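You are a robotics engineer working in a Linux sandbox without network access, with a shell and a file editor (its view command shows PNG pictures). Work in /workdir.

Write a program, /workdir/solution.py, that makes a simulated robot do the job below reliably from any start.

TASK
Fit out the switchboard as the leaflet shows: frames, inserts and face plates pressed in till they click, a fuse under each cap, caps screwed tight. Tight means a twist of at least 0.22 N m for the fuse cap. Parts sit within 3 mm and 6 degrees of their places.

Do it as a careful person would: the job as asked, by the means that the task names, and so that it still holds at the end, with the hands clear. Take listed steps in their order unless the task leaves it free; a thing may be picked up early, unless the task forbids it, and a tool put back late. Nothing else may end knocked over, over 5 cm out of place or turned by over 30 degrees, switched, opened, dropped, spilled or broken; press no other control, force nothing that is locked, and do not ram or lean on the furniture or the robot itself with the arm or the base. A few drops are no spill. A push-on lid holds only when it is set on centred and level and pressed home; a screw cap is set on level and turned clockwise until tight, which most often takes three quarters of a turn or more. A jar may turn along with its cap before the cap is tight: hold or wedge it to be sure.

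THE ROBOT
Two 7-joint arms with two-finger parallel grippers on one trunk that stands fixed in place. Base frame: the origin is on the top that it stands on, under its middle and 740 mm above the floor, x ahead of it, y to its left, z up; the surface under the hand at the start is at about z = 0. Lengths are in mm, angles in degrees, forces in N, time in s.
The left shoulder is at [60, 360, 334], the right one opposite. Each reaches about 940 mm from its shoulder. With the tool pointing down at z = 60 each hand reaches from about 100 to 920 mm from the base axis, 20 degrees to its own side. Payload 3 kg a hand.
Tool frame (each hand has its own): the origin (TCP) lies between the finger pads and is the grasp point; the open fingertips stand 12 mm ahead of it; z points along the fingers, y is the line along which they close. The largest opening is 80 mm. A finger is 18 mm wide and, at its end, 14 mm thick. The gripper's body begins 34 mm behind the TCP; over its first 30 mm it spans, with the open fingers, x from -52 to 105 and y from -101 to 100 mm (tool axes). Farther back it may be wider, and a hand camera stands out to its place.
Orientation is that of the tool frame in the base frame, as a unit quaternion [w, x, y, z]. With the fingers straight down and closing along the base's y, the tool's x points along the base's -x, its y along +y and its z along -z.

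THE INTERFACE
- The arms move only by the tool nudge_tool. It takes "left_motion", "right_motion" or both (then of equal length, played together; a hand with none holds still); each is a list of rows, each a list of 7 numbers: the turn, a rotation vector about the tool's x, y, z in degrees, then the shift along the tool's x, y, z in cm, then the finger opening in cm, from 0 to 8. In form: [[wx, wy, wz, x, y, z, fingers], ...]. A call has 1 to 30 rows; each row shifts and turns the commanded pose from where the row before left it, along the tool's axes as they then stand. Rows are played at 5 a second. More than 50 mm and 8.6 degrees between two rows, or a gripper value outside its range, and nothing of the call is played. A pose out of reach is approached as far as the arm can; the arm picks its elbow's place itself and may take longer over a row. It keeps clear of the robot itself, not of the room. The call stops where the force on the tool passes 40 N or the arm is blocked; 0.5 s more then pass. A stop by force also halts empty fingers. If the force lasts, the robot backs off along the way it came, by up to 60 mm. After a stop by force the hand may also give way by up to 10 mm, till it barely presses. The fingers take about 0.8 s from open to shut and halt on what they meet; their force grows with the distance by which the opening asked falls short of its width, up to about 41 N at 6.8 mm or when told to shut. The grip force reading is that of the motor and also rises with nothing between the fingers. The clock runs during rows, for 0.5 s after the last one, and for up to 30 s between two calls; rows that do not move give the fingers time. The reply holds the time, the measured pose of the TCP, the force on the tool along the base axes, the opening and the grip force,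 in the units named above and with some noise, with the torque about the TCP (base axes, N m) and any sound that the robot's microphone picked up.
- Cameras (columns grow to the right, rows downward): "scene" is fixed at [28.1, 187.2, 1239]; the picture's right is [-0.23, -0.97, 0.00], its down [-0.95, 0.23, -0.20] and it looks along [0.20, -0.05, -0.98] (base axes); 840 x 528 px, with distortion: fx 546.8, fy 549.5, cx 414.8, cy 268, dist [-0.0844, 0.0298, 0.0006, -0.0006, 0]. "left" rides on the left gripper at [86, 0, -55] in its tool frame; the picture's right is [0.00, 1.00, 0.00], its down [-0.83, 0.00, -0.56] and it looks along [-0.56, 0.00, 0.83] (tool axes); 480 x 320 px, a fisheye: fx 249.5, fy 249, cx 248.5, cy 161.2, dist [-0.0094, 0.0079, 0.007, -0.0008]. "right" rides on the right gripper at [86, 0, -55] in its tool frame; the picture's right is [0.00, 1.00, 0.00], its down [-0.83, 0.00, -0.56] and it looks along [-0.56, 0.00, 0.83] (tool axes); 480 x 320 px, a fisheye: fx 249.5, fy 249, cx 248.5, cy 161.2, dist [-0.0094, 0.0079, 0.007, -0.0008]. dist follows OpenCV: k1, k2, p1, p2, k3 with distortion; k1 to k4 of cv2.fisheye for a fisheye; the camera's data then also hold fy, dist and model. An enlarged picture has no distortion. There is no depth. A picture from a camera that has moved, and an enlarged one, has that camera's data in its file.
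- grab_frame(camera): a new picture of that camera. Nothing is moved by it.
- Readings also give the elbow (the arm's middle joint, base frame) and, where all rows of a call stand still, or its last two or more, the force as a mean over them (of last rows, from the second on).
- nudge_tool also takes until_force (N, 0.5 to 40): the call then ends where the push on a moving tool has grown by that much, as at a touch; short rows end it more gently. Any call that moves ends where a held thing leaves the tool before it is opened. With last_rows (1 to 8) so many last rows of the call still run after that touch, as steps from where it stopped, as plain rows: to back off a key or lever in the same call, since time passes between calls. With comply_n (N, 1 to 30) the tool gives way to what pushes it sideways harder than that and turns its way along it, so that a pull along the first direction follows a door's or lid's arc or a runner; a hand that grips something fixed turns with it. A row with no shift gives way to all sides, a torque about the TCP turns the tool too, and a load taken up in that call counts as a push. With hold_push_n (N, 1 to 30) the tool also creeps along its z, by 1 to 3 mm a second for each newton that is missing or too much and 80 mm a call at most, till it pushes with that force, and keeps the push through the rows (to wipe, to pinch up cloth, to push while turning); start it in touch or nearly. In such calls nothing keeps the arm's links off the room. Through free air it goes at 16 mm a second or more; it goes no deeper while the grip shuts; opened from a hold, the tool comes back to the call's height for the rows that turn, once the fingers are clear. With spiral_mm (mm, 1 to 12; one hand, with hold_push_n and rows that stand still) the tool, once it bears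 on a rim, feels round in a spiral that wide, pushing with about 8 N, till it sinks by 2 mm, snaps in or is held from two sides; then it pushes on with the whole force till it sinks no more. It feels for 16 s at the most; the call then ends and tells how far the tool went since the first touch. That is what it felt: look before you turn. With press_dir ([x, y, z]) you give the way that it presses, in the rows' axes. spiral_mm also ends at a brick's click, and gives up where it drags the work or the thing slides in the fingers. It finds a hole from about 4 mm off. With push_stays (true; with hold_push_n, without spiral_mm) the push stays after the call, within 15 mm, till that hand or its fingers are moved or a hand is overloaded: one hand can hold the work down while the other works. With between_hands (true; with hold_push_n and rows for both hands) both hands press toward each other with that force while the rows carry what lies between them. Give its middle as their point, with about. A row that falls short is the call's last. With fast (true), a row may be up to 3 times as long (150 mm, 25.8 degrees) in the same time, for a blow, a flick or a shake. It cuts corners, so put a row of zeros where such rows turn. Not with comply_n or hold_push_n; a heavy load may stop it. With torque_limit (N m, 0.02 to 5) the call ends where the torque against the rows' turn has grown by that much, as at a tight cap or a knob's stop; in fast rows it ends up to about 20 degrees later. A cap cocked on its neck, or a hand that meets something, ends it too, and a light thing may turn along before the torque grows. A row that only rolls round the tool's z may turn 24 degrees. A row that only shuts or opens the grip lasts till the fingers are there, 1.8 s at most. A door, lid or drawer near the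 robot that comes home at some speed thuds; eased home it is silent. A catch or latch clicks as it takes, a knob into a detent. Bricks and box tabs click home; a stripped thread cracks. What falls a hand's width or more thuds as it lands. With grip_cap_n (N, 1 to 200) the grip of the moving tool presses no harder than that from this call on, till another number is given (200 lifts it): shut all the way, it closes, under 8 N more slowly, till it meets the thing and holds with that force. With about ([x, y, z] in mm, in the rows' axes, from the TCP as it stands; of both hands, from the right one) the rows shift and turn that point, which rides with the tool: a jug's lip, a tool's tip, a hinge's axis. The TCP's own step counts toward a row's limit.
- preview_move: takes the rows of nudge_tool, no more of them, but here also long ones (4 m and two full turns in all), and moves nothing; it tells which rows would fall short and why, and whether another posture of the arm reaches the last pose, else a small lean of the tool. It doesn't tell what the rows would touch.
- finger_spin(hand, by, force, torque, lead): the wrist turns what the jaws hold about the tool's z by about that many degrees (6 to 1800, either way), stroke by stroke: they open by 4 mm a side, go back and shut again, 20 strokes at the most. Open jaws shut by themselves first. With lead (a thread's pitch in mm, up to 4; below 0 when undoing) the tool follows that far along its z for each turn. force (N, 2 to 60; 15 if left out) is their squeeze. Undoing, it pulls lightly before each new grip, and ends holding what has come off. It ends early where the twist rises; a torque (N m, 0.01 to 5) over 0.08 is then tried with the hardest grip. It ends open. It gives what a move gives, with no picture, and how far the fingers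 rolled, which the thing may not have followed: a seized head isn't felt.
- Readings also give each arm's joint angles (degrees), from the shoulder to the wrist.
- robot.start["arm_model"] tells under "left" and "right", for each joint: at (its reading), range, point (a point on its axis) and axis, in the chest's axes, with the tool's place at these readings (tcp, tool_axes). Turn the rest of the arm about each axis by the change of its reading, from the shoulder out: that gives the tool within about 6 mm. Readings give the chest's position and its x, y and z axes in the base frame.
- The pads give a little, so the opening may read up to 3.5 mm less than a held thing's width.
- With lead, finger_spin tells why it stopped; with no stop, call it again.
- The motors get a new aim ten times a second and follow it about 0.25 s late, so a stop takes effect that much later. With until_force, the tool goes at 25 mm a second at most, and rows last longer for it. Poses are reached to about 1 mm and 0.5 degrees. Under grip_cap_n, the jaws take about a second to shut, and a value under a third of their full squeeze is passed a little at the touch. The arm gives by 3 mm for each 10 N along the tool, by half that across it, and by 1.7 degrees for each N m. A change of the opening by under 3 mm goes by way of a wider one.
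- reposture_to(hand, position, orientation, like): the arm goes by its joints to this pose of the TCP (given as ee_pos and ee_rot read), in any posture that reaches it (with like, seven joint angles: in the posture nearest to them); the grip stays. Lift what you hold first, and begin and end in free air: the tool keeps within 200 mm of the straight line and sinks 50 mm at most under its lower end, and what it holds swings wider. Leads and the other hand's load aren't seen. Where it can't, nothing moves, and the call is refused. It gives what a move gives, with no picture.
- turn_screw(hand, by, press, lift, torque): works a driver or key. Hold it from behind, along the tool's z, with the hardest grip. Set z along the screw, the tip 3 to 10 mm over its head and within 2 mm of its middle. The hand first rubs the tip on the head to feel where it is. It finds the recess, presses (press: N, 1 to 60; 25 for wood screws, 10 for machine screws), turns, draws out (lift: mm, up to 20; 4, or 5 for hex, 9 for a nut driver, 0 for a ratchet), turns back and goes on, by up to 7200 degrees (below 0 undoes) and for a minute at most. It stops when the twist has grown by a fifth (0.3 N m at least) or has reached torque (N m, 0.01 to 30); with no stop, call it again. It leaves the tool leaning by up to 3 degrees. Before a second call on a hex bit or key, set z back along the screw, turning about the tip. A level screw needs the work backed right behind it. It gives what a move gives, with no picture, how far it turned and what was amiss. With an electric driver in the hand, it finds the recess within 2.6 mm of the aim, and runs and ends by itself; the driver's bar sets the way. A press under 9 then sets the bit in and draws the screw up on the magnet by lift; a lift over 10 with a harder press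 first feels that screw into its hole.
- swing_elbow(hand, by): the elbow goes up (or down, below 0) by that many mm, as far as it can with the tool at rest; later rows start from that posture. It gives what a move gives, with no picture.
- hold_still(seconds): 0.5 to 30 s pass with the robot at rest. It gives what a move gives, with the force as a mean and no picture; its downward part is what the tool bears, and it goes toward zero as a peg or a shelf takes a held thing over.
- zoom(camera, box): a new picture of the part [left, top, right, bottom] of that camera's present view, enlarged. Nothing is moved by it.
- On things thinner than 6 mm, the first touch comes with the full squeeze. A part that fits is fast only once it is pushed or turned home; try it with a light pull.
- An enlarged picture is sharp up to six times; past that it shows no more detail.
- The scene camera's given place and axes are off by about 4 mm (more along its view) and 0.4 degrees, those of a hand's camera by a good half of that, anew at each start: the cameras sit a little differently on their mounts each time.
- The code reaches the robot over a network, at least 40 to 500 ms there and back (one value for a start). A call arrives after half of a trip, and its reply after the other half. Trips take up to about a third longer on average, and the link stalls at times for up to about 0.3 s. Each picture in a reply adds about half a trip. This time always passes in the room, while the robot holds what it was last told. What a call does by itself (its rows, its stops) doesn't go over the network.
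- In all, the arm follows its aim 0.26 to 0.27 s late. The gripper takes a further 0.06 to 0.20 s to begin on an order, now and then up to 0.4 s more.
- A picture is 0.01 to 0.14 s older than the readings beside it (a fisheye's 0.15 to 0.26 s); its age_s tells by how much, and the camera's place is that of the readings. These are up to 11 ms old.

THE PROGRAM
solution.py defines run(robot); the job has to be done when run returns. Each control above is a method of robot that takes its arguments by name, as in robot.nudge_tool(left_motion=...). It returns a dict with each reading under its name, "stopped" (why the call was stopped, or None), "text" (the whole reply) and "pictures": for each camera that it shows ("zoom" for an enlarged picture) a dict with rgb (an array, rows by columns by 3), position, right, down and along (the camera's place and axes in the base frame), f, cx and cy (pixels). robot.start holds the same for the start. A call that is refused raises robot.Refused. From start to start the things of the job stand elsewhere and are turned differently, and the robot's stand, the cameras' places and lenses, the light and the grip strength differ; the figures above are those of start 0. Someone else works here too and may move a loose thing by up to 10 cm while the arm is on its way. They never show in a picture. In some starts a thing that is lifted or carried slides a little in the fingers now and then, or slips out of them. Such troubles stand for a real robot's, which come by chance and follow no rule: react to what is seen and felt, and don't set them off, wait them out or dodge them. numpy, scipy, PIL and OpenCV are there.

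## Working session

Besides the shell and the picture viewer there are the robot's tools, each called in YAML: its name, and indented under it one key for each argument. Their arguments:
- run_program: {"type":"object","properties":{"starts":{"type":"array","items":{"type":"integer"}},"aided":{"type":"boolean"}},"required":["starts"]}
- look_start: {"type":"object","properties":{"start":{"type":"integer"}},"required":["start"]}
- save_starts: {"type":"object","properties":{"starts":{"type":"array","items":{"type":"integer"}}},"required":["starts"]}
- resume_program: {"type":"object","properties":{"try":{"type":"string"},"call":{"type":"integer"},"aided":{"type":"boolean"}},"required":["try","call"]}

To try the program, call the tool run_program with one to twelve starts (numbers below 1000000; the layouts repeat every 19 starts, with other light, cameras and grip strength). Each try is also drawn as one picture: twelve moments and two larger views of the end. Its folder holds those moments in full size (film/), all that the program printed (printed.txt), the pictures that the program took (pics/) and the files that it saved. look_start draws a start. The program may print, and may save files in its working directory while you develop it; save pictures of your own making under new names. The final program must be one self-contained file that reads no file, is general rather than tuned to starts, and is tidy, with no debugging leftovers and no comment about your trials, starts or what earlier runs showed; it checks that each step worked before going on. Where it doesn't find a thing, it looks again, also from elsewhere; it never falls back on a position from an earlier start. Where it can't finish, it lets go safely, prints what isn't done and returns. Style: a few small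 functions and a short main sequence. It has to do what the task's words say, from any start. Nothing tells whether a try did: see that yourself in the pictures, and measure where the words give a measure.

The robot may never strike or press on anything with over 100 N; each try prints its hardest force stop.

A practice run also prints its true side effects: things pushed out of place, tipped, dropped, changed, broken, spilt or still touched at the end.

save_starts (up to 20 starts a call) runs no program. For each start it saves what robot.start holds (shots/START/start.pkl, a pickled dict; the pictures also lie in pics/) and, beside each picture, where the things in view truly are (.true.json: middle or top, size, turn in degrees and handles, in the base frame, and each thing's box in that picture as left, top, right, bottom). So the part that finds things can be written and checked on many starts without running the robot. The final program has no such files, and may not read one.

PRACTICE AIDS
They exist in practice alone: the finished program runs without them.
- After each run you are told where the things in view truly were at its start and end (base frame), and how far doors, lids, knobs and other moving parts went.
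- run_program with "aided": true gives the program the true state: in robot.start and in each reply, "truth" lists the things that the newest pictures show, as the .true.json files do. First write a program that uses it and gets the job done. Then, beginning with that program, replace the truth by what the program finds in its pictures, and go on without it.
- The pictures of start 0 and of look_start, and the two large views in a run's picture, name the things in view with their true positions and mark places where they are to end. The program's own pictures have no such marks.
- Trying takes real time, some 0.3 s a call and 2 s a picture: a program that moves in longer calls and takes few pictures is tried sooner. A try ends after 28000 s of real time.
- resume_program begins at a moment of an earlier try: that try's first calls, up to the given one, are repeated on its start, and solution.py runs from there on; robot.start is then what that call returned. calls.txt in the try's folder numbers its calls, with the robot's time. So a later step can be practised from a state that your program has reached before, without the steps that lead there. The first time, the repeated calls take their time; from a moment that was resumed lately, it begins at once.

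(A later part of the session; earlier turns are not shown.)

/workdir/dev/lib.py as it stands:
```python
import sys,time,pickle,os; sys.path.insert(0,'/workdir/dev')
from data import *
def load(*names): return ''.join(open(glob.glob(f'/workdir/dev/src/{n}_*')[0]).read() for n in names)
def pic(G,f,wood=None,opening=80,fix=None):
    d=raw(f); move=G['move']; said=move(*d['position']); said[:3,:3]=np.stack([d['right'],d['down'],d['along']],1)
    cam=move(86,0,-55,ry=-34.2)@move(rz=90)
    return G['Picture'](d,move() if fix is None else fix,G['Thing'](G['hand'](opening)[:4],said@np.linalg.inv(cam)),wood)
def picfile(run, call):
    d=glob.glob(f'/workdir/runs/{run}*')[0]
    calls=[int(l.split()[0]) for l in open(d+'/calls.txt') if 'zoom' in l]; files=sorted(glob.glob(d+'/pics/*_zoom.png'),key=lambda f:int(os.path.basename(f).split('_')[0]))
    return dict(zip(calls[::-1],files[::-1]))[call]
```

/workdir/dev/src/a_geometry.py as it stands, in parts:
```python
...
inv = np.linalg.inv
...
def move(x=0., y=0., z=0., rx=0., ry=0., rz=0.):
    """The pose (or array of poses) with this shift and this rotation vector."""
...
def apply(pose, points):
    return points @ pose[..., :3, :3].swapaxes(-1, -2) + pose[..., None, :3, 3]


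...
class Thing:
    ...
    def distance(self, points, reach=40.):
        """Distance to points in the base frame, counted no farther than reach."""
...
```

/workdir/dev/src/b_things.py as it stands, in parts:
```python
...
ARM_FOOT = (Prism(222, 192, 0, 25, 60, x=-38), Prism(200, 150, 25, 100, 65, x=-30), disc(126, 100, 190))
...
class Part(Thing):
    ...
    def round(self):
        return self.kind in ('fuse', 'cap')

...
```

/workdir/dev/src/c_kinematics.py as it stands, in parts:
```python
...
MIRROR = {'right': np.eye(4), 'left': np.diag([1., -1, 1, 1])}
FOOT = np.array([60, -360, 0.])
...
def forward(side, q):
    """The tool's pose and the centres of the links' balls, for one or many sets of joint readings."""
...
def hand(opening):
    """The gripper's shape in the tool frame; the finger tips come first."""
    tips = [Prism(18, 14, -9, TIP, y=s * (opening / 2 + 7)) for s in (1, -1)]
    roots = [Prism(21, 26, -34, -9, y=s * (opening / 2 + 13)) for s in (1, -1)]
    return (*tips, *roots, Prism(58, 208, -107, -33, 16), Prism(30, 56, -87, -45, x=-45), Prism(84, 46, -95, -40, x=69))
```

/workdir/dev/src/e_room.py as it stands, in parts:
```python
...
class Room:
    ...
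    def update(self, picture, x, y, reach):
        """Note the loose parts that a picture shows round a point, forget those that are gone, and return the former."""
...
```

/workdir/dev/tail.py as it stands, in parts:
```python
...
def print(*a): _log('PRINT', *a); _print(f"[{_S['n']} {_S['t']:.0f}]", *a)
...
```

run_program:
  starts: [41,42,43,44,45,46,47,48,49,50,51,52]

```text
start 41: the program ran to its end; ended at 76 s after 39 calls; force stops 0; side effects: none; picture: runs/036_start41/film.png
truly, at the start (base frame, mm): cartridge fuse middle [429.0, -231.0, 18.0], turned 2.0 degrees; cartridge fuse middle [340.0, -136.0, 18.0], turned -106.0 degrees; black mounting frame middle [-17.0, 507.0, 7.0], turned 166.0 degrees; socket insert middle [103.0, 36.0, 13.0], turned -15.0 degrees; socket insert middle [139.0, 147.0, 13.0], turned -131.0 degrees; socket insert middle [461.0, 98.0, 13.0], turned 39.0 degrees; face plate middle [464.0, 481.0, 5.0], turned -99.0 degrees; grey mounting frame middle [245.0, 668.0, 7.0], turned 5.0 degrees; switch insert middle [356.0, -43.0, 13.0], turned -111.0 degrees; pilot lamp middle [176.0, 230.0, 13.0], turned -46.0 degrees; switch insert middle [234.0, -46.0, 13.0], turned -166.0 degrees; face plate middle [290.0, 848.0, 5.0], turned 61.0 degrees; green mounting frame middle [201.0, 521.0, 7.0], turned -73.0 degrees; blank insert middle [439.0, 323.0, 13.0], turned 54.0 degrees; bell push middle [190.0, 34.0, 13.0], turned 2.0 degrees; blank insert middle [351.0, -219.0, 13.0], turned -9.0 degrees
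truly, at the end (base frame, mm): cartridge fuse middle [429.0, -231.0, 18.0], turned 2.0 degrees; cartridge fuse middle [340.0, -136.0, 18.0], turned -106.0 degrees; black mounting frame middle [-17.0, 507.0, 7.0], turned 166.0 degrees; socket insert middle [103.0, 36.0, 13.0], turned -15.0 degrees; socket insert middle [139.0, 147.0, 13.0], turned -131.0 degrees; socket insert middle [461.0, 98.0, 13.0], turned 39.0 degrees; face plate middle [464.0, 481.0, 5.0], turned -99.0 degrees; grey mounting frame middle [245.0, 668.0, 7.0], turned 5.0 degrees; switch insert middle [356.0, -43.0, 13.0], turned -111.0 degrees; pilot lamp middle [176.0, 230.0, 13.0], turned -46.0 degrees; switch insert middle [234.0, -46.0, 13.0], turned -166.0 degrees; face plate middle [290.0, 848.0, 5.0], turned 61.0 degrees; green mounting frame middle [201.0, 521.0, 7.0], turned -73.0 degrees; blank insert middle [439.0, 323.0, 13.0], turned 54.0 degrees; bell push middle [190.0, 34.0, 13.0], turned 2.0 degrees; blank insert middle [351.0, -219.0, 13.0], turned -9.0 degrees
[38 72] Stopped: the left camera cannot make out the board. Not fitted: black frame, grey frame, green frame, socket, socket, socket, switch, pilot lamp, switch, blank, bell push, blank, plate, plate, plate, fuse, fuse, cap, cap.
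fitted 0 calls 39 sim 76.2 real 84 cpu 15

start 42: the program ran to its end; ended at 323 s after 216 calls; force stops 0; side effects: none; picture: runs/036_start42/film.png
truly, at the start (base frame, mm): cartridge fuse middle [451.0, -87.0, 18.0], turned -139.0 degrees; cartridge fuse middle [454.0, -18.0, 18.0], turned 71.0 degrees; black mounting frame middle [341.0, 191.0, 7.0], turned -157.0 degrees; socket insert middle [423.0, -537.0, 13.0], turned -77.0 degrees; socket insert middle [485.0, -249.0, 13.0], turned -140.0 degrees; face plate middle [527.0, 130.0, 5.0], turned -83.0 degrees; grey mounting frame middle [238.0, 385.0, 7.0], turned -130.0 degrees; switch insert middle [368.0, -631.0, 13.0], turned -129.0 degrees; pilot lamp middle [249.0, -311.0, 13.0], turned -164.0 degrees; switch insert middle [301.0, -628.0, 13.0], turned -46.0 degrees; face plate middle [465.0, 231.0, 5.0], turned -90.0 degrees; green mounting frame middle [162.0, 197.0, 7.0], turned 23.0 degrees; blank insert middle [570.0, -549.0, 13.0], turned -102.0 degrees; bell push middle [152.0, -479.0, 13.0], turned -123.0 degrees; blank insert middle [512.0, -137.0, 13.0], turned 39.0 degrees; face plate middle [570.0, 366.0, 5.0], turned 132.0 degrees
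truly, at the end (base frame, mm): cartridge fuse middle [451.0, -87.0, 18.0], turned -139.0 degrees; cartridge fuse middle [454.0, -18.0, 18.0], turned 71.0 degrees; black mounting frame middle [340.0, 28.0, 51.0], turned -90.0 degrees; socket insert middle [423.0, -537.0, 13.0], turned -77.0 degrees; socket insert middle [485.0, -249.0, 13.0], turned -140.0 degrees; face plate middle [527.0, 130.0, 5.0], turned -83.0 degrees; grey mounting frame middle [340.0, -58.0, 51.0], turned -90.0 degrees; switch insert middle [368.0, -631.0, 13.0], turned -129.0 degrees; pilot lamp middle [249.0, -311.0, 13.0], turned -164.0 degrees; switch insert middle [301.0, -628.0, 13.0], turned -46.0 degrees; face plate middle [465.0, 231.0, 5.0], turned -90.0 degrees; green mounting frame middle [162.0, 197.0, 7.0], turned 23.0 degrees; blank insert middle [570.0, -549.0, 13.0], turned -102.0 degrees; bell push middle [152.0, -479.0, 13.0], turned -123.0 degrees; blank insert middle [512.0, -137.0, 13.0], turned 39.0 degrees; face plate middle [570.0, 366.0, 5.0], turned 132.0 degrees
[108 197] the right arm fell short of a pose; trying again
[113 204] the right arm fell short of a pose; trying again
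[118 211] the right arm fell short of a pose; trying again
[123 218] the right arm fell short of a pose; trying again
[128 225] the right arm fell short of a pose; trying again
[133 233] the right arm fell short of a pose; trying again
[138 240] the right arm fell short of a pose; trying again
[143 254] the right arm fell short of a pose; trying again
[148 265] the right arm fell short of a pose; trying again
[153 277] the right arm fell short of a pose; trying again
[158 287] the right arm fell short of a pose; trying again
[163 298] the right arm fell short of a pose; trying again
[168 309] the right arm fell short of a pose; trying again
[173 319] the right arm fell short of a pose; trying again
[173 319] Stopped: the green frame could not be fitted. Not fitted: green frame, socket, socket, socket, switch, pilot lamp, switch, blank, bell push, blank, plate, plate, plate, fuse, fuse, cap, cap.
fitted 2 calls 174 sim 322.9 real 922 cpu 108

start 43: the program ran to its end; ended at 894 s after 437 calls; force stops 0; side effects: none; picture: runs/036_start43/film.png
truly, at the start (base frame, mm): cartridge fuse middle [458.0, 65.0, 18.0], turned 111.0 degrees; cartridge fuse middle [276.0, 14.0, 18.0], turned -81.0 degrees; black mounting frame middle [108.0, 544.0, 7.0], turned 99.0 degrees; socket insert middle [493.0, -155.0, 13.0], turned 121.0 degrees; socket insert middle [113.0, 104.0, 13.0], turned -48.0 degrees; socket insert middle [319.0, -230.0, 13.0], turned 166.0 degrees; face plate middle [490.0, 234.0, 5.0], turned -171.0 degrees; grey mounting frame middle [182.0, 683.0, 7.0], turned -37.0 degrees; switch insert middle [413.0, -160.0, 13.0], turned -128.0 degrees; pilot lamp middle [403.0, -23.0, 13.0], turned -121.0 degrees; switch insert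 middle [526.0, 12.0, 13.0], turned -156.0 degrees; face plate middle [438.0, 548.0, 5.0], turned -84.0 degrees; green mounting frame middle [280.0, 498.0, 7.0], turned -25.0 degrees; blank insert middle [173.0, -276.0, 13.0], turned -26.0 degrees; bell push middle [502.0, -241.0, 13.0], turned -165.0 degrees; blank insert middle [585.0, -135.0, 13.0], turned 122.0 degrees
truly, at the end (base frame, mm): cartridge fuse middle [458.0, 65.0, 18.0], turned 111.0 degrees; cartridge fuse middle [276.0, 14.0, 18.0], turned -81.0 degrees; black mounting frame middle [340.0, 328.0, 51.0], turned 90.0 degrees; socket insert middle [340.0, 328.0, 52.0], turned -90.0 degrees; socket insert middle [364.0, 328.0, 52.0], turned -90.0 degrees; socket insert middle [316.0, 328.0, 52.0], turned -89.0 degrees; face plate middle [490.0, 234.0, 5.0], turned -171.0 degrees; grey mounting frame middle [340.0, 242.0, 51.0], turned -90.0 degrees; switch insert middle [316.0, 242.0, 52.0], turned -90.0 degrees; pilot lamp middle [340.0, 242.0, 52.0], turned -90.0 degrees; switch insert middle [364.0, 242.0, 52.0], turned 90.0 degrees; face plate middle [438.0, 548.0, 5.0], turned -84.0 degrees; green mounting frame middle [340.0, 156.0, 51.0], turned -90.0 degrees; blank insert middle [173.0, -276.0, 13.0], turned -26.0 degrees; bell push middle [340.0, 156.0, 52.0], turned -91.0 degrees; blank insert middle [364.0, 156.0, 52.0], turned -90.0 degrees
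[409 821] what looked like a blank is a switch; trying again
[433 893] no clear way for the right arm; trying again
[433 893] no clear way for the right arm; trying again
[433 893] no clear way for the right arm; trying again
[433 893] no clear way for the right arm; trying again
[433 893] no clear way for the right arm; trying again
[433 893] no clear way for the right arm; trying again
[433 893] no clear way for the right arm; trying again
[433 893] no clear way for the right arm; trying again
[433 893] no clear way for the right arm; trying again
[433 893] no clear way for the right arm; trying again
[433 893] no clear way for the right arm; trying again
[433 893] no clear way for the right arm; trying again
[433 893] no clear way for the right arm; trying again
[433 893] Stopped: the blank could not be fitted. Not fitted: blank, plate, plate, plate, fuse, fuse, cap, cap.
fitted 11 calls 433 sim 893.0 real 1442 cpu 249

start 44: the program ran to its end; ended at 1980 s after 807 calls; force stops 2, the hardest at 40 N; side effects: none; picture: runs/036_start44/film.png
truly, at the start (base frame, mm): cartridge fuse middle [138.0, 30.0, 18.0], turned -133.0 degrees; cartridge fuse middle [467.0, 183.0, 18.0], turned -11.0 degrees; black mounting frame middle [269.0, 752.0, 7.0], turned 93.0 degrees; socket insert middle [643.0, -91.0, 13.0], turned -163.0 degrees; socket insert middle [148.0, 84.0, 13.0], turned -130.0 degrees; socket insert middle [551.0, -79.0, 13.0], turned 86.0 degrees; face plate middle [487.0, 437.0, 5.0], turned -91.0 degrees; grey mounting frame middle [131.0, 545.0, 7.0], turned -21.0 degrees; switch insert middle [234.0, -3.0, 13.0], turned -48.0 degrees; pilot lamp middle [505.0, -274.0, 13.0], turned -27.0 degrees; switch insert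 middle [282.0, -138.0, 13.0], turned 166.0 degrees; face plate middle [350.0, 587.0, 5.0], turned -126.0 degrees; green mounting frame middle [347.0, 444.0, 7.0], turned 111.0 degrees; blank insert middle [396.0, -165.0, 13.0], turned -161.0 degrees; bell push middle [120.0, -97.0, 13.0], turned -126.0 degrees; blank insert middle [227.0, 126.0, 13.0], turned -75.0 degrees
truly, at the end (base frame, mm): cartridge fuse middle [302.0, 64.0, 42.0], turned -133.0 degrees; cartridge fuse middle [379.0, 65.0, 42.0], turned -57.0 degrees; black mounting frame middle [340.0, 328.0, 51.0], turned 90.0 degrees; socket insert middle [364.0, 328.0, 52.0], turned -90.0 degrees; socket insert middle [340.0, 328.0, 52.0], turned 90.0 degrees; socket insert middle [316.0, 328.0, 52.0], turned 90.0 degrees; face plate middle [340.0, 328.0, 57.0], turned -90.0 degrees; grey mounting frame middle [340.0, 242.0, 51.0], turned 90.0 degrees; switch insert middle [364.0, 242.0, 52.0], turned -90.0 degrees; pilot lamp middle [340.0, 242.0, 52.0], turned 90.0 degrees; switch insert middle [316.0, 242.0, 52.0], turned -90.0 degrees; face plate middle [340.0, 242.0, 57.0], turned 90.0 degrees; green mounting frame middle [340.0, 156.0, 51.0], turned 90.0 degrees; blank insert middle [316.0, 156.0, 52.0], turned -90.0 degrees; bell push middle [340.0, 156.0, 52.0], turned -90.0 degrees; blank insert middle [364.0, 156.0, 52.0], turned -90.0 degrees
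[524 1083] this plate does not click here; trying again
[575 1190] this plate does not click here; trying again
[670 1394] the plate does not hold; trying again
[802 1938] the cap does not hold; trying again
[804 1941] the cap slipped out of the fingers; trying again
[804 1941] no clear way for the right arm; trying again
[804 1941] no clear way for the right arm; trying again
[804 1941] no clear way for the right arm; trying again
[804 1941] no clear way for the right arm; trying again
[804 1941] no clear way for the right arm; trying again
[804 1941] no clear way for the right arm; trying again
[804 1941] no clear way for the right arm; trying again
[804 1941] no clear way for the right arm; trying again
[804 1941] no clear way for the right arm; trying again
[804 1941] no clear way for the right arm; trying again
[804 1941] no clear way for the right arm; trying again
[804 1941] no clear way for the right arm; trying again
[804 1941] Stopped: the cap could not be fitted. Not fitted: cap.
fitted 18 calls 807 sim 1979.5 real 2157 cpu 224

start 45: the program did not end by itself; ended at 152 s after 77 calls; force stops 0; side effects: none; picture: runs/036_start45/film.png
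truly, at the start (base frame, mm): cartridge fuse middle [228.0, -250.0, 18.0], turned 108.0 degrees; cartridge fuse middle [433.0, -160.0, 18.0], turned 66.0 degrees; black mounting frame middle [327.0, 153.0, 7.0], turned -72.0 degrees; socket insert middle [622.0, -325.0, 13.0], turned 58.0 degrees; socket insert middle [478.0, -97.0, 13.0], turned 141.0 degrees; socket insert middle [215.0, -400.0, 13.0], turned 138.0 degrees; face plate middle [495.0, 60.0, 5.0], turned 6.0 degrees; grey mounting frame middle [314.0, 264.0, 7.0], turned -73.0 degrees; switch insert middle [253.0, -606.0, 13.0], turned -9.0 degrees; pilot lamp middle [496.0, -541.0, 13.0], turned -77.0 degrees; face plate middle [477.0, 270.0, 5.0], turned -112.0 degrees; green mounting frame middle [113.0, 50.0, 7.0], turned 9.0 degrees; blank insert middle [436.0, -508.0, 13.0], turned -9.0 degrees; bell push middle [307.0, -422.0, 13.0], turned -41.0 degrees; blank insert middle [563.0, -469.0, 13.0], turned 86.0 degrees; face plate middle [543.0, 454.0, 5.0], turned 171.0 degrees
truly, at the end (base frame, mm): cartridge fuse middle [228.0, -250.0, 18.0], turned 108.0 degrees; cartridge fuse middle [433.0, -160.0, 18.0], turned 66.0 degrees; black mounting frame middle [340.0, 28.0, 51.0], turned -90.0 degrees; socket insert middle [622.0, -325.0, 13.0], turned 58.0 degrees; socket insert middle [478.0, -97.0, 13.0], turned 141.0 degrees; socket insert middle [215.0, -400.0, 13.0], turned 138.0 degrees; face plate middle [495.0, 60.0, 5.0], turned 6.0 degrees; grey mounting frame middle [314.0, 264.0, 7.0], turned -73.0 degrees; switch insert middle [253.0, -606.0, 13.0], turned -9.0 degrees; pilot lamp middle [496.0, -541.0, 13.0], turned -77.0 degrees; face plate middle [477.0, 270.0, 5.0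], turned -112.0 degrees; green mounting frame middle [113.0, 50.0, 7.0], turned 9.0 degrees; blank insert middle [436.0, -508.0, 13.0], turned -9.0 degrees; bell push middle [307.0, -422.0, 13.0], turned -41.0 degrees; blank insert middle [563.0, -469.0, 13.0], turned 86.0 degrees; face plate middle [543.0, 454.0, 5.0], turned 171.0 degrees

start 46: the program ran to its end; ended at 1700 s after 754 calls; force stops 1, the hardest at 40 N; side effects: none; picture: runs/036_start46/film.png
truly, at the start (base frame, mm): cartridge fuse middle [78.0, -58.0, 18.0], turned 87.0 degrees; cartridge fuse middle [578.0, -195.0, 18.0], turned -81.0 degrees; black mounting frame middle [320.0, 596.0, 7.0], turned -5.0 degrees; socket insert middle [181.0, 75.0, 13.0], turned 157.0 degrees; socket insert middle [411.0, -140.0, 13.0], turned -120.0 degrees; socket insert middle [500.0, -127.0, 13.0], turned -91.0 degrees; face plate middle [502.0, 374.0, 5.0], turned -87.0 degrees; grey mounting frame middle [73.0, 545.0, 7.0], turned -20.0 degrees; switch insert middle [591.0, -17.0, 13.0], turned -71.0 degrees; pilot lamp middle [347.0, -226.0, 13.0], turned 60.0 degrees; switch insert middle [179.0, -46.0, 13.0], turned -175.0 degrees; face plate middle [487.0, 518.0, 5.0], turned -80.0 degrees; green mounting frame middle [288.0, 471.0, 7.0], turned 59.0 degrees; blank insert middle [468.0, 116.0, 13.0], turned 140.0 degrees; bell push middle [604.0, -106.0, 13.0], turned -103.0 degrees; blank insert middle [254.0, -87.0, 13.0], turned -36.0 degrees
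truly, at the end (base frame, mm): cartridge fuse middle [301.0, 64.0, 42.0], turned 179.0 degrees; cartridge fuse middle [377.0, 64.0, 42.0], turned -126.0 degrees; black mounting frame middle [340.0, 328.0, 51.0], turned -90.0 degrees; socket insert middle [364.0, 328.0, 52.0], turned -89.0 degrees; socket insert middle [340.0, 328.0, 52.0], turned -90.0 degrees; socket insert middle [316.0, 328.0, 52.0], turned 90.0 degrees; face plate middle [340.0, 328.0, 57.0], turned -90.0 degrees; switch insert middle [316.0, 242.0, 52.0], turned 90.0 degrees; pilot lamp middle [340.0, 242.0, 52.0], turned 90.0 degrees; switch insert middle [364.0, 242.0, 52.0], turned -90.0 degrees; face plate middle [340.0, 242.0, 57.0], turned -90.0 degrees; green mounting frame middle [340.0, 156.0, 51.0], turned -90.0 degrees; blank insert middle [364.0, 156.0, 52.0], turned 90.0 degrees; bell push middle [340.0, 156.0, 52.0], turned -90.0 degrees; blank insert middle [316.0, 156.0, 52.0], turned 90.0 degrees; face plate middle [340.0, 156.0, 57.0], turned -90.0 degrees
[60 133] the black frame is not where it was seen; trying again
[486 959] this plate does not click here; trying again
[518 1033] this plate does not click here; trying again
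[576 1154] this plate does not click here; trying again
fitted 19 calls 754 sim 1700.1 real 1900 cpu 178

start 47: the program ran to its end; ended at 683 s after 359 calls; force stops 0; side effects: none; picture: runs/036_start47/film.png
truly, at the start (base frame, mm): cartridge fuse middle [470.0, -163.0, 18.0], turned 37.0 degrees; cartridge fuse middle [471.0, -254.0, 18.0], turned -7.0 degrees; black mounting frame middle [348.0, 78.0, 7.0], turned -69.0 degrees; socket insert middle [245.0, -453.0, 13.0], turned -107.0 degrees; socket insert middle [181.0, -573.0, 13.0], turned -59.0 degrees; socket insert middle [461.0, -603.0, 13.0], turned 102.0 degrees; face plate middle [497.0, -40.0, 5.0], turned -176.0 degrees; grey mounting frame middle [163.0, 5.0, 7.0], turned -24.0 degrees; switch insert middle [224.0, -248.0, 13.0], turned 144.0 degrees; pilot lamp middle [186.0, -151.0, 13.0], turned 128.0 degrees; switch insert middle [624.0, -553.0, 13.0], turned -179.0 degrees; face plate middle [535.0, 132.0, 5.0], turned 123.0 degrees; green mounting frame middle [105.0, 219.0, 7.0], turned -42.0 degrees; blank insert middle [255.0, -681.0, 13.0], turned -66.0 degrees; bell push middle [163.0, -236.0, 13.0], turned -90.0 degrees; blank insert middle [391.0, -713.0, 13.0], turned 170.0 degrees
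truly, at the end (base frame, mm): cartridge fuse middle [470.0, -163.0, 18.0], turned 37.0 degrees; cartridge fuse middle [471.0, -254.0, 18.0], turned -7.0 degrees; black mounting frame middle [340.0, -72.0, 51.0], turned -90.0 degrees; socket insert middle [364.0, -72.0, 52.0], turned -90.0 degrees; socket insert middle [340.0, -72.0, 52.0], turned -90.0 degrees; socket insert middle [316.0, -72.0, 52.0], turned -90.0 degrees; face plate middle [497.0, -40.0, 5.0], turned -176.0 degrees; grey mounting frame middle [340.0, -158.0, 51.0], turned 90.0 degrees; switch insert middle [224.0, -248.0, 13.0], turned 144.0 degrees; pilot lamp middle [186.0, -151.0, 13.0], turned 128.0 degrees; switch insert middle [624.0, -553.0, 13.0], turned -179.0 degrees; face plate middle [535.0, 132.0, 5.0], turned 123.0 degrees; green mounting frame middle [340.0, -244.0, 51.0], turned -90.0 degrees; blank insert middle [255.0, -681.0, 13.0], turned -66.0 degrees; bell push middle [163.0, -236.0, 13.0], turned -90.0 degrees; blank insert middle [391.0, -713.0, 13.0], turned 170.0 degrees
[250 518] the left arm fell short of a pose; trying again
[255 532] the left arm fell short of a pose; trying again
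[260 544] the left arm fell short of a pose; trying again
[265 556] the left arm fell short of a pose; trying again
[270 568] the left arm fell short of a pose; trying again
[275 583] the left arm fell short of a pose; trying again
[280 596] the left arm fell short of a pose; trying again
[285 608] the left arm fell short of a pose; trying again
[290 619] the left arm fell short of a pose; trying again
[295 631] the left arm fell short of a pose; trying again
[300 643] the left arm fell short of a pose; trying again
[305 654] the left arm fell short of a pose; trying again
[310 667] the left arm fell short of a pose; trying again
[315 679] the left arm fell short of a pose; trying again
[315 679] Stopped: the switch could not be fitted. Not fitted: switch, pilot lamp, switch, blank, bell push, blank, plate, plate, plate, fuse, fuse, cap, cap.
fitted 6 calls 316 sim 682.8 real 1174 cpu 129

start 48: the program ran to its end; ended at 1623 s after 739 calls; force stops 0; side effects: none; picture: runs/036_start48/film.png
truly, at the start (base frame, mm): cartridge fuse middle [551.0, -194.0, 18.0], turned -24.0 degrees; cartridge fuse middle [489.0, -166.0, 18.0], turned -28.0 degrees; black mounting frame middle [219.0, 480.0, 7.0], turned 7.0 degrees; socket insert middle [140.0, 92.0, 13.0], turned -89.0 degrees; socket insert middle [408.0, -220.0, 13.0], turned -59.0 degrees; socket insert middle [558.0, -86.0, 13.0], turned -171.0 degrees; face plate middle [495.0, 423.0, 5.0], turned -99.0 degrees; grey mounting frame middle [250.0, 779.0, 7.0], turned -27.0 degrees; switch insert middle [504.0, 142.0, 13.0], turned 3.0 degrees; pilot lamp middle [239.0, 266.0, 13.0], turned -75.0 degrees; switch insert middle [312.0, -103.0, 13.0], turned -46.0 degrees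; face plate middle [516.0, 523.0, 5.0], turned -91.0 degrees; green mounting frame middle [305.0, 620.0, 7.0], turned 36.0 degrees; blank insert middle [376.0, -327.0, 13.0], turned -103.0 degrees; bell push middle [126.0, -156.0, 13.0], turned 62.0 degrees; blank insert middle [185.0, -45.0, 13.0], turned 87.0 degrees
truly, at the end (base frame, mm): cartridge fuse middle [378.0, 65.0, 42.0], turned -70.0 degrees; cartridge fuse middle [302.0, 64.0, 42.0], turned 107.0 degrees; black mounting frame middle [340.0, 328.0, 51.0], turned -90.0 degrees; socket insert middle [364.0, 328.0, 52.0], turned -90.0 degrees; socket insert middle [316.0, 328.0, 52.0], turned 90.0 degrees; socket insert middle [340.0, 328.0, 52.0], turned -90.0 degrees; face plate middle [340.0, 328.0, 57.0], turned -90.0 degrees; grey mounting frame middle [340.0, 242.0, 51.0], turned 90.0 degrees; switch insert middle [364.0, 242.0, 52.0], turned -90.0 degrees; pilot lamp middle [340.0, 242.0, 52.0], turned -90.0 degrees; switch insert middle [316.0, 242.0, 52.0], turned 90.0 degrees; face plate middle [340.0, 242.0, 57.0], turned 91.0 degrees; green mounting frame middle [340.0, 156.0, 51.0], turned -90.0 degrees; blank insert middle [316.0, 156.0, 52.0], turned -90.0 degrees; bell push middle [340.0, 156.0, 52.0], turned 91.0 degrees; blank insert middle [364.0, 156.0, 52.0], turned 90.0 degrees
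[496 952] this plate does not click here; trying again
[549 1071] this plate does not click here; trying again
fitted 19 calls 739 sim 1623.2 real 1898 cpu 165

start 49: the program ran to its end; ended at 512 s after 197 calls; force stops 0; side effects: none; picture: runs/036_start49/film.png
truly, at the start (base frame, mm): cartridge fuse middle [493.0, 204.0, 18.0], turned 68.0 degrees; cartridge fuse middle [525.0, 49.0, 18.0], turned -177.0 degrees; black mounting frame middle [114.0, 491.0, 7.0], turned -180.0 degrees; socket insert middle [445.0, 231.0, 13.0], turned -128.0 degrees; socket insert middle [454.0, -140.0, 13.0], turned 126.0 degrees; socket insert middle [526.0, -201.0, 13.0], turned -53.0 degrees; face plate middle [471.0, 441.0, 5.0], turned -89.0 degrees; grey mounting frame middle [234.0, 707.0, 7.0], turned -110.0 degrees; switch insert middle [184.0, -255.0, 13.0], turned 10.0 degrees; pilot lamp middle [164.0, 110.0, 13.0], turned -112.0 degrees; switch insert middle [268.0, -26.0, 13.0], turned -53.0 degrees; face plate middle [493.0, 549.0, 5.0], turned -107.0 degrees; green mounting frame middle [276.0, 482.0, 7.0], turned 104.0 degrees; blank insert middle [286.0, -130.0, 13.0], turned -143.0 degrees; bell push middle [101.0, -12.0, 13.0], turned 82.0 degrees; blank insert middle [397.0, -110.0, 13.0], turned -102.0 degrees
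truly, at the end (base frame, mm): cartridge fuse middle [493.0, 204.0, 18.0], turned 68.0 degrees; cartridge fuse middle [525.0, 49.0, 18.0], turned -177.0 degrees; black mounting frame middle [340.0, 328.0, 51.0], turned -90.0 degrees; socket insert middle [445.0, 231.0, 13.0], turned -128.0 degrees; socket insert middle [454.0, -140.0, 13.0], turned 126.0 degrees; socket insert middle [526.0, -201.0, 13.0], turned -53.0 degrees; face plate middle [471.0, 441.0, 5.0], turned -89.0 degrees; grey mounting frame middle [340.0, 242.0, 51.0], turned 90.0 degrees; switch insert middle [184.0, -255.0, 13.0], turned 10.0 degrees; pilot lamp middle [164.0, 110.0, 13.0], turned -112.0 degrees; switch insert middle [268.0, -26.0, 13.0], turned -53.0 degrees; face plate middle [493.0, 549.0, 5.0], turned -107.0 degrees; green mounting frame middle [340.0, 156.0, 51.0], turned -90.0 degrees; blank insert middle [286.0, -130.0, 13.0], turned -143.0 degrees; bell push middle [101.0, -12.0, 13.0], turned 82.0 degrees; blank insert middle [397.0, -110.0, 13.0], turned -102.0 degrees
[170 408] the socket cannot be reached; trying again
[172 415] the socket cannot be reached; trying again
[174 421] the socket cannot be reached; trying again
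[176 428] the socket cannot be reached; trying again
[178 436] the socket cannot be reached; trying again
[180 443] the socket cannot be reached; trying again
[182 450] the socket cannot be reached; trying again
[184 457] the socket cannot be reached; trying again
[186 464] the socket cannot be reached; trying again
[188 471] the socket cannot be reached; trying again
[190 479] the socket cannot be reached; trying again
[192 488] the socket cannot be reached; trying again
[194 497] the socket cannot be reached; trying again
[196 504] the socket cannot be reached; trying again
[196 504] Stopped: the socket could not be fitted. Not fitted: socket, socket, socket, switch, pilot lamp, switch, blank, bell push, blank, plate, plate, plate, fuse, fuse, cap, cap.
fitted 3 calls 197 sim 511.7 real 1060 cpu 147

start 50: the program did not end by itself; ended at 177 s after 83 calls; force stops 0; side effects: black frame is still touched; picture: runs/036_start50/film.png
truly, at the start (base frame, mm): cartridge fuse middle [475.0, 198.0, 18.0], turned -135.0 degrees; cartridge fuse middle [398.0, 242.0, 18.0], turned -155.0 degrees; black mounting frame middle [206.0, 447.0, 7.0], turned 39.0 degrees; socket insert middle [111.0, 39.0, 13.0], turned -161.0 degrees; socket insert middle [500.0, -212.0, 13.0], turned 175.0 degrees; socket insert middle [441.0, 132.0, 13.0], turned 32.0 degrees; face plate middle [411.0, 372.0, 5.0], turned -119.0 degrees; switch insert middle [398.0, -184.0, 13.0], turned -73.0 degrees; pilot lamp middle [235.0, -115.0, 13.0], turned 62.0 degrees; switch insert middle [489.0, -330.0, 13.0], turned -144.0 degrees; face plate middle [558.0, 472.0, 5.0], turned -90.0 degrees; green mounting frame middle [82.0, 223.0, 7.0], turned -9.0 degrees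; blank insert middle [83.0, -32.0, 13.0], turned 44.0 degrees; bell push middle [147.0, -181.0, 13.0], turned 19.0 degrees; blank insert middle [186.0, 127.0, 13.0], turned 165.0 degrees; face plate middle [608.0, 591.0, 5.0], turned 65.0 degrees
truly, at the end (base frame, mm): cartridge fuse middle [475.0, 198.0, 18.0], turned -135.0 degrees; cartridge fuse middle [398.0, 242.0, 18.0], turned -155.0 degrees; black mounting frame middle [641.0, -165.0, 7.0], turned -180.0 degrees; socket insert middle [111.0, 39.0, 13.0], turned -161.0 degrees; socket insert middle [500.0, -212.0, 13.0], turned 175.0 degrees; socket insert middle [441.0, 132.0, 13.0], turned 32.0 degrees; face plate middle [411.0, 372.0, 5.0], turned -119.0 degrees; switch insert middle [398.0, -184.0, 13.0], turned -73.0 degrees; pilot lamp middle [235.0, -115.0, 13.0], turned 62.0 degrees; switch insert middle [489.0, -330.0, 13.0], turned -144.0 degrees; face plate middle [558.0, 472.0, 5.0], turned -90.0 degrees; green mounting frame middle [82.0, 223.0, 7.0], turned -9.0 degrees; blank insert middle [83.0, -32.0, 13.0], turned 44.0 degrees; bell push middle [147.0, -181.0, 13.0], turned 19.0 degrees; blank insert middle [186.0, 127.0, 13.0], turned 165.0 degrees; face plate middle [608.0, 591.0, 5.0], turned 65.0 degrees

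start 51: the program ran to its end; ended at 312 s after 194 calls; force stops 0; side effects: none; picture: runs/036_start51/film.png
truly, at the start (base frame, mm): cartridge fuse middle [552.0, -499.0, 18.0], turned -86.0 degrees; cartridge fuse middle [226.0, -370.0, 18.0], turned 178.0 degrees; black mounting frame middle [328.0, 203.0, 7.0], turned -58.0 degrees; socket insert middle [179.0, -204.0, 13.0], turned 32.0 degrees; socket insert middle [331.0, -591.0, 13.0], turned -178.0 degrees; socket insert middle [410.0, -444.0, 13.0], turned -149.0 degrees; face plate middle [485.0, 125.0, 5.0], turned -88.0 degrees; grey mounting frame middle [246.0, 314.0, 7.0], turned 74.0 degrees; switch insert middle [486.0, -172.0, 13.0], turned 122.0 degrees; pilot lamp middle [217.0, -456.0, 13.0], turned -85.0 degrees; switch insert middle [485.0, -482.0, 13.0], turned 111.0 degrees; face plate middle [494.0, 222.0, 5.0], turned -93.0 degrees; green mounting frame middle [360.0, 431.0, 7.0], turned -11.0 degrees; blank insert middle [464.0, -109.0, 13.0], turned 149.0 degrees; bell push middle [308.0, -518.0, 13.0], turned 61.0 degrees; blank insert middle [210.0, -268.0, 13.0], turned -82.0 degrees
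truly, at the end (base frame, mm): cartridge fuse middle [552.0, -499.0, 18.0], turned -86.0 degrees; cartridge fuse middle [226.0, -370.0, 18.0], turned 178.0 degrees; black mounting frame middle [340.0, 28.0, 51.0], turned -90.0 degrees; socket insert middle [179.0, -204.0, 13.0], turned 32.0 degrees; socket insert middle [331.0, -591.0, 13.0], turned -178.0 degrees; socket insert middle [410.0, -444.0, 13.0], turned -149.0 degrees; face plate middle [485.0, 125.0, 5.0], turned -88.0 degrees; grey mounting frame middle [246.0, 314.0, 7.0], turned 74.0 degrees; switch insert middle [486.0, -172.0, 13.0], turned 122.0 degrees; pilot lamp middle [217.0, -456.0, 13.0], turned -85.0 degrees; switch insert middle [485.0, -482.0, 13.0], turned 111.0 degrees; face plate middle [494.0, 222.0, 5.0], turned -93.0 degrees; green mounting frame middle [360.0, 431.0, 7.0], turned -11.0 degrees; blank insert middle [464.0, -109.0, 13.0], turned 149.0 degrees; bell push middle [308.0, -518.0, 13.0], turned 61.0 degrees; blank insert middle [210.0, -268.0, 13.0], turned -82.0 degrees
[86 166] the right arm fell short of a pose; trying again
[91 174] the right arm fell short of a pose; trying again
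[96 182] the right arm fell short of a pose; trying again
[101 190] the right arm fell short of a pose; trying again
[106 204] the right arm fell short of a pose; trying again
[111 216] the right arm fell short of a pose; trying again
[116 227] the right arm fell short of a pose; trying again
[121 239] the right arm fell short of a pose; trying again
[126 252] the right arm fell short of a pose; trying again
[131 262] the right arm fell short of a pose; trying again
[136 274] the right arm fell short of a pose; trying again
[141 287] the right arm fell short of a pose; trying again
[146 298] the right arm fell short of a pose; trying again
[151 308] the right arm fell short of a pose; trying again
[151 308] Stopped: the grey frame could not be fitted. Not fitted: grey frame, green frame, socket, socket, socket, switch, pilot lamp, switch, blank, bell push, blank, plate, plate, plate, fuse, fuse, cap, cap.
fitted 1 calls 152 sim 311.6 real 893 cpu 103

start 52: the program ran to its end; ended at 1568 s after 761 calls; force stops 0; side effects: none; picture: runs/036_start52/film.png
truly, at the start (base frame, mm): cartridge fuse middle [227.0, -163.0, 18.0], turned -107.0 degrees; cartridge fuse middle [162.0, 30.0, 18.0], turned 147.0 degrees; black mounting frame middle [426.0, 517.0, 7.0], turned 98.0 degrees; socket insert middle [463.0, 76.0, 13.0], turned 180.0 degrees; socket insert middle [519.0, -278.0, 13.0], turned 128.0 degrees; socket insert middle [266.0, -248.0, 13.0], turned -170.0 degrees; face plate middle [518.0, 420.0, 5.0], turned -95.0 degrees; grey mounting frame middle [123.0, 517.0, 7.0], turned -31.0 degrees; switch insert middle [329.0, -217.0, 13.0], turned -48.0 degrees; pilot lamp middle [214.0, -55.0, 13.0], turned -89.0 degrees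; switch insert middle [382.0, -225.0, 13.0], turned 91.0 degrees; face plate middle [666.0, 513.0, 5.0], turned 79.0 degrees; green mounting frame middle [124.0, 680.0, 7.0], turned -97.0 degrees; blank insert middle [400.0, -138.0, 13.0], turned -107.0 degrees; bell push middle [185.0, 97.0, 13.0], turned -149.0 degrees; blank insert middle [543.0, -182.0, 13.0], turned -23.0 degrees
truly, at the end (base frame, mm): cartridge fuse middle [227.0, -163.0, 18.0], turned -107.0 degrees; cartridge fuse middle [162.0, 30.0, 18.0], turned 147.0 degrees; black mounting frame middle [340.0, 328.0, 51.0], turned 90.0 degrees; socket insert middle [364.0, 328.0, 52.0], turned 90.0 degrees; socket insert middle [316.0, 328.0, 52.0], turned -90.0 degrees; socket insert middle [340.0, 328.0, 52.0], turned -90.0 degrees; face plate middle [462.0, 272.0, 12.0], turned -91.0 degrees; grey mounting frame middle [340.0, 242.0, 51.0], turned 90.0 degrees; switch insert middle [364.0, 242.0, 52.0], turned 90.0 degrees; pilot lamp middle [340.0, 242.0, 52.0], turned -90.0 degrees; switch insert middle [316.0, 242.0, 52.0], turned -90.0 degrees; face plate middle [341.0, 328.0, 57.0], turned 90.0 degrees; green mounting frame middle [340.0, 156.0, 51.0], turned 90.0 degrees; blank insert middle [364.0, 156.0, 52.0], turned -90.0 degrees; bell push middle [340.0, 156.0, 52.0], turned -90.0 degrees; blank insert middle [316.0, 156.0, 52.0], turned 90.0 degrees
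[266 540] the socket slipped out of the fingers; trying again
[526 1062] this plate does not click here; trying again
[528 1069] the right arm was stopped: stopped (right hand): the held thing left the tool; the commanded pose is now the measured one; trying again
[530 1074] the plate slipped out of the fingers; trying again
[565 1151] the plate slipped out of the fingers; trying again
[587 1200] this plate does not click here; trying again
[610 1244] the plate slipped out of the fingers; trying again
[653 1333] the plate does not go in; trying again
[673 1375] the right arm was stopped: stopped (right hand): the held thing left the tool; the commanded pose is now the measured one; trying again
[675 1380] the plate slipped out of the fingers; trying again
[748 1542] this plate does not click here; trying again
[748 1542] Stopped: the plate could not be fitted. Not fitted: plate, plate, plate, fuse, fuse, cap, cap.
fitted 12 calls 759 sim 1568.3 real 1865 cpu 197
```

```bash
cd /workdir; for s in 45 50; do echo == $s; tail -5 runs/036_start$s/log.txt | cut -c1-250; tail -3 runs/036_start$s/calls.txt; cat runs/036_start$s/printed.txt | tail; done; for s in 42 47 51; do echo == $s; grep -m3 -B3 -A3 REFUSED runs/036_start$s/log.txt | sed -E 's/ +/ /g' | cut -c1-420; done; nproc; free -g
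```

```text
== 45
[ 72  143.9]     repost l rel [-0.3  0.7  8.6] F [0.7, 0.4, -0.3] w 27.5 
[ 73  144.9]     repost l rel [-0.2 -0.9  5.6] F [-3.1, -0.2, 2.1] w 27.5 
[ 74  146.8]     nudge_ l until_=8 rel [-1.  -0.3  0.1] F [0.1, -0.6, 0.9] w 27.5 row 6: F changed by as much as was heard: snap
[ 75  148.1]     nudge_ l rel [0.5 0.3 0. ] F [-0.1, -0.5, 0.0] w 35.3 
[ 76  149.4] STEP grey frame [340.8 -58.1  44. ]
75 148.1 s nudge_tool
76 149.4 s nudge_tool
77 151.7 s reposture_to
== 50
[ 74  152.6]   look 640 -165 [ 637. -163.  349.]
[ 74  152.6] found black frame [ 638.9 -164.     0.     0.     0.    90. ] score 0.63 [-0.34 -0.11 -0.49  0.38  0.05]
[ 74  152.6]   grasp right cost 7 w 28.3 34 ready z [ 0.  0. -1.] hover 55 [ 21.  33.  -2. 113.   2.  33.  18.]
[ 79  162.1]   measure black frame [ 1.59 -1.04 -0.    0.    0.    0.55] sup 0.74
[ 81  166.1]     nudge_ r until_=5 [640.8, -165.1, 15.3] F [0.2, -1.1, 0.2] w 33.9 
81 166.1 s nudge_tool
82 166.9 s reposture_to
83 177.4 s nudge_tool
== 42
[104 191.3] look 163 195 [162. 195. 346.]
[104 191.3] found green frame [165. 198.7 0. 0. 0. 112.7] score 0.60 [-0.13 -0.7 -0.14 0.15 nan]
[104 191.3] grasp right cost 8 w 28.3 34 ready z [-0. 0. -1.] hover 55 [ 75. 28. 4. 123. -4. 29. 60.]
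[105 193.2] REFUSED reposture_to it found no way there; nothing moved [array([ 55. , 13.9, 13.8, 110.4, 18.8, 65.7, 59.4])] [ 74.91 28.43 4.19 122.73 -4.12 28.97 59.5 ] [165. 198.67 69.6 ]
[106 194.8] REFUSED reposture_to it found no way there; nothing moved [array([ 63.8, 21.3, 10.2, 116.4, 6.8, 47.6, 59.8])] [ 74.91 28.43 4.19 122.73 -4.12 28.97 59.5 ] [165. 198.67 69.6 ]
[107 196.0] REFUSED reposture_to it found no way there; nothing moved [array([ 69.9, 24.9, 6.6, 119.5, 1.3, 38.5, 59.8])] [ 74.91 28.43 4.19 122.73 -4.12 28.97 59.5 ] [165. 198.67 69.6 ]
[108 197.3] nudge_ r [181.6, 201.3, 102.3] F [-0.5, 0.5, -0.2] w 34.7 right hand out of reach, approached as far as the arm can: row 3 (row 3: the arm would meet the robot's body; short by 8.0 mm and 1.0 degrees)
[108 197.3] PRINT the right arm fell short of a pose; trying again
[110 199.1] look 165 199 [164. 198. 346.]
== 47
[193 396.2] measure socket [ 0.47 -0.41 -0. 0. -0. -0.46] sup 0.81
[193 396.2] colour [-0.35 -0.08 0.64 1.4 -0. ]
[195 402.5] nudge_ r until_=5 [179.7, -572.9, 25.9] F [0.6, 0.4, 0.0] w 57.1 
[198 407.8] REFUSED reposture_to it found no way there; nothing moved [array([ -17.3, 14.7, -54.4, 155.9, -141.7, -19.5, 41.3])] [ 11.76 7.94 -24.61 156.1 -70.99 1.51 43.65] [ 461.07 -383.97 96.07]
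[203 416.6] measure socket [-0.02 0.04 0. -0.01 0. 0.05] sup 0.72
[203 416.6] seat [ 1.49 -0.08 0.03 -0.03 0. 0.02] level 63.1
[205 421.0] nudge_ r until_=5 rel [ 1.3 0.4 18.4] F [-0.9, 0.3, 0.4] w 44.3 
--
[245 494.7] look 223 -247 [ 224. -249. 351.]
[245 494.7] found switch [ 223.4 -247.6 0. 0. 0. 54.6] score 0.78 [-0.4 -0.05 0.24 -0. nan]
[245 494.7] grasp left cost 24 w 23.3 35 STAGE z [ 0. 0. -1.] hover 55 [ 61. 35. 15. 110. -14. 37. 49.]
[247 505.0] REFUSED reposture_to it found no way there; nothing moved [array([ 0.8, -20. , -0.6, 100.1, 0. , 85. , 0.1])] [ 60.79 35.37 14.77 109.52 -14.24 36.87 49. ] [ 220.14 -245.28 79.3 ]
[248 507.7] REFUSED reposture_to it found no way there; nothing moved [array([ 27.2, 8. , 11. , 104.5, -8. , 61.2, 25.2])] [ 60.79 35.37 14.77 109.52 -14.24 36.87 49. ] [ 220.14 -245.28 79.3 ]
[249 510.6] REFUSED reposture_to it found no way there; nothing moved [array([ 45.3, 21.7, 11.5, 106.9, -11.1, 49.3, 37.1])] [ 60.79 35.37 14.77 109.52 -14.24 36.87 49. ] [ 220.14 -245.28 79.3 ]
[250 518.1] nudge_ l [225.2, -243.1, 83.0] F [0.7, 0.4, -0.5] w 34.9 left hand out of reach, approached as far as the arm can: row 30 (row 30: the arm would meet the robot's body; short by 6.0 mm and 0.0 degrees)
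[250 518.1] PRINT the left arm fell short of a pose; trying again
== 51
[ 82 158.7] look 245 315 [244. 315. 350.]
[ 82 158.7] found grey frame [245. 315.3 0. 0. 0. 164.5] score 0.70 [-0.33 -0.14 0.33 0.85 nan]
[ 82 158.7] grasp right cost 6 w 28.3 34 ready z [-0. 0. -1.] hover 55 [ 43. 55. 40. 87. -41. 53. 22.]
[ 83 161.3] REFUSED reposture_to it found no way there; nothing moved [array([57.6, 42. , 11.2, 66.9, 12.8, 80.9, 63.5])] [ 43.3 55.42 39.52 87.34 -41.3 52.54 22. ] [245. 315.33 69.6 ]
[ 84 163.0] REFUSED reposture_to it found no way there; nothing moved [array([ 51. , 48.7, 24.6, 76.7, -13.6, 67. , 42.3])] [ 43.3 55.42 39.52 87.34 -41.3 52.54 22. ] [245. 315.33 69.6 ]
[ 85 164.2] REFUSED reposture_to it found no way there; nothing moved [array([ 47.8, 51.7, 31.2, 82.2, -26.8, 59.4, 31.8])] [ 43.3 55.42 39.52 87.34 -41.3 52.54 22. ] [245. 315.33 69.6 ]
[ 86 166.0] nudge_ r [257.7, 312.4, 79.1] F [-0.2, -0.1, -0.4] w 33.8 right hand out of reach, approached as far as the arm can: row 5 (row 5: the arm would meet the robot's body; short by 8.0 mm and 4.0 degrees)
[ 86 166.0] PRINT the right arm fell short of a pose; trying again
[ 88 168.0] look 245 315 [243. 316. 351.]
2
               total        used        free      shared  buff/cache   available
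Mem:               3           0           3           0           0           3
Swap:              0           0           0
```

```bash
cd /workdir; dmesg 2>/dev/null | tail -5; cat /sys/fs/cgroup/memory.events /sys/fs/cgroup/memory.peak /sys/fs/cgroup/memory.max 2>/dev/null; grep -h "would meet" runs/*/log.txt | sed -E 's/ +/ /g; s/^\[[^]]*\]//; s/F \[[^]]*\]//; s/hand out of reach, approached as far as the arm can//' | sort | uniq | awk 'NR%3==0' | cut -c1-200 | head -20; cat > /tmp/a.py <<'E'
from lib import *
G={}; exec(load('a','b','c'),G); globals().update(G)
for side,q,p in (('right',[74.91,28.43,4.19,122.73,-4.12,28.97,59.5],[181.6,201.3,102.3]),('left',[60.79,35.37,14.77,109.52,-14.24,36.87,49],[225.2,-243.1,83.0]),('right',[43.3,55.42,39.52,87.34,-41.3,52.54,22.],[257.7,312.4,79.1])):
    tool,balls=forward(side,np.array(q)); other='left' if side=='right' else 'right'
    base=apply(MIRROR[other],FOOT[None])[0]
    foot=Thing(ARM_FOOT,move(*base))
    for t in (tool,move(*(np.array(p)-tool[:3,3]))@tool):
        pts=Thing(hand(34),t).points; d=foot.distance(pts,200.); k=d.argmin()
        print(side,t[:3,3],'x',t[:3,0],'gap',d.min().round(),pts[k],'base in tool',apply(inv(t),base[None])[0])
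E
dev/py /tmp/a.py
```

```text
 nudge_ l [224.2, -246.6, 86.7]  w 34.9 left : row 7 (row 7: the arm would meet the robot's body; short by 8.0 mm and 2.0 degrees)
 nudge_ l [224.4, -246.9, 87.3]  w 34.9 left : row 7 (row 7: the arm would meet the robot's body; short by 6.0 mm and 2.0 degrees)
 nudge_ l [224.8, -247.1, 85.9]  w 34.9 left : row 6 (row 6: the arm would meet the robot's body; short by 8.0 mm and 2.0 degrees)
 nudge_ l [225.0, -246.3, 86.1]  w 34.9 left : row 7 (row 7: the arm would meet the robot's body; short by 6.0 mm and 2.0 degrees)
 nudge_ r [180.9, 202.6, 105.8]  w 34.7 right : row 2 (row 2: the arm would meet the robot's body; short by 5.0 mm and 1.0 degrees)
 nudge_ r [181.7, 202.9, 105.5]  w 34.7 right : row 2 (row 2: the arm would meet the robot's body; short by 6.0 mm and 1.0 degrees)
 nudge_ r [182.3, 202.3, 102.3]  w 34.7 right : row 3 (row 3: the arm would meet the robot's body; short by 6.0 mm and 1.0 degrees)
 nudge_ r [183.1, 201.6, 100.6]  w 34.7 right : row 3 (row 3: the arm would meet the robot's body; short by 7.0 mm and 1.0 degrees)
 nudge_ r [183.9, 202.7, 102.3]  w 34.7 right : row 3 (row 3: the arm would meet the robot's body; short by 6.0 mm and 1.0 degrees)
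 nudge_ r [257.7, 312.4, 79.1]  w 33.8 right : row 5 (row 5: the arm would meet the robot's body; short by 8.0 mm and 4.0 degrees)
 nudge_ r [257.8, 313.0, 81.8]  w 33.8 right : row 5 (row 5: the arm would meet the robot's body; short by 8.0 mm and 4.0 degrees)
 nudge_ r [258.0, 313.2, 81.8]  w 33.8 right : row 5 (row 5: the arm would meet the robot's body; short by 7.0 mm and 4.0 degrees)
 nudge_ r [258.3, 312.2, 80.9]  w 33.8 right : row 5 (row 5: the arm would meet the robot's body; short by 8.0 mm and 4.0 degrees)
 nudge_ r [258.5, 313.6, 80.9]  w 33.8 right : row 5 (row 5: the arm would meet the robot's body; short by 8.0 mm and 4.0 degrees)
right [165.   198.64  69.6 ] x [-0.92 -0.39  0.  ] gap 12.0 [107.7 286.1 102.6] base in tool [ 34.59 189.39  69.59]
right [181.6 201.3 102.3] x [-0.92 -0.39  0.  ] gap 33.0 [124.3  288.77 135.3 ] base in tool [ 50.93 193.34 102.29]
left [ 220.17 -245.25   79.26] x [-0.82  0.58  0.  ] gap 25.0 [ 145.05 -317.98  112.26] base in tool [  64.08 -186.32   79.26]
left [ 225.2 -243.1   83. ] x [-0.82  0.58  0.  ] gap 31.0 [ 150.08 -315.83  116.  ] base in tool [  66.94 -190.99   82.99]
right [245.   315.37  69.66] x [-0.27 -0.96 -0.  ] gap 14.0 [143.23 337.57 102.66] base in tool [  6.44 190.2   69.66]
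right [257.7 312.4  79.1] x [-0.27 -0.96 -0.  ] gap 30.0 [155.93 334.6  112.1 ] base in tool [  6.97 203.23  79.1 ]
```

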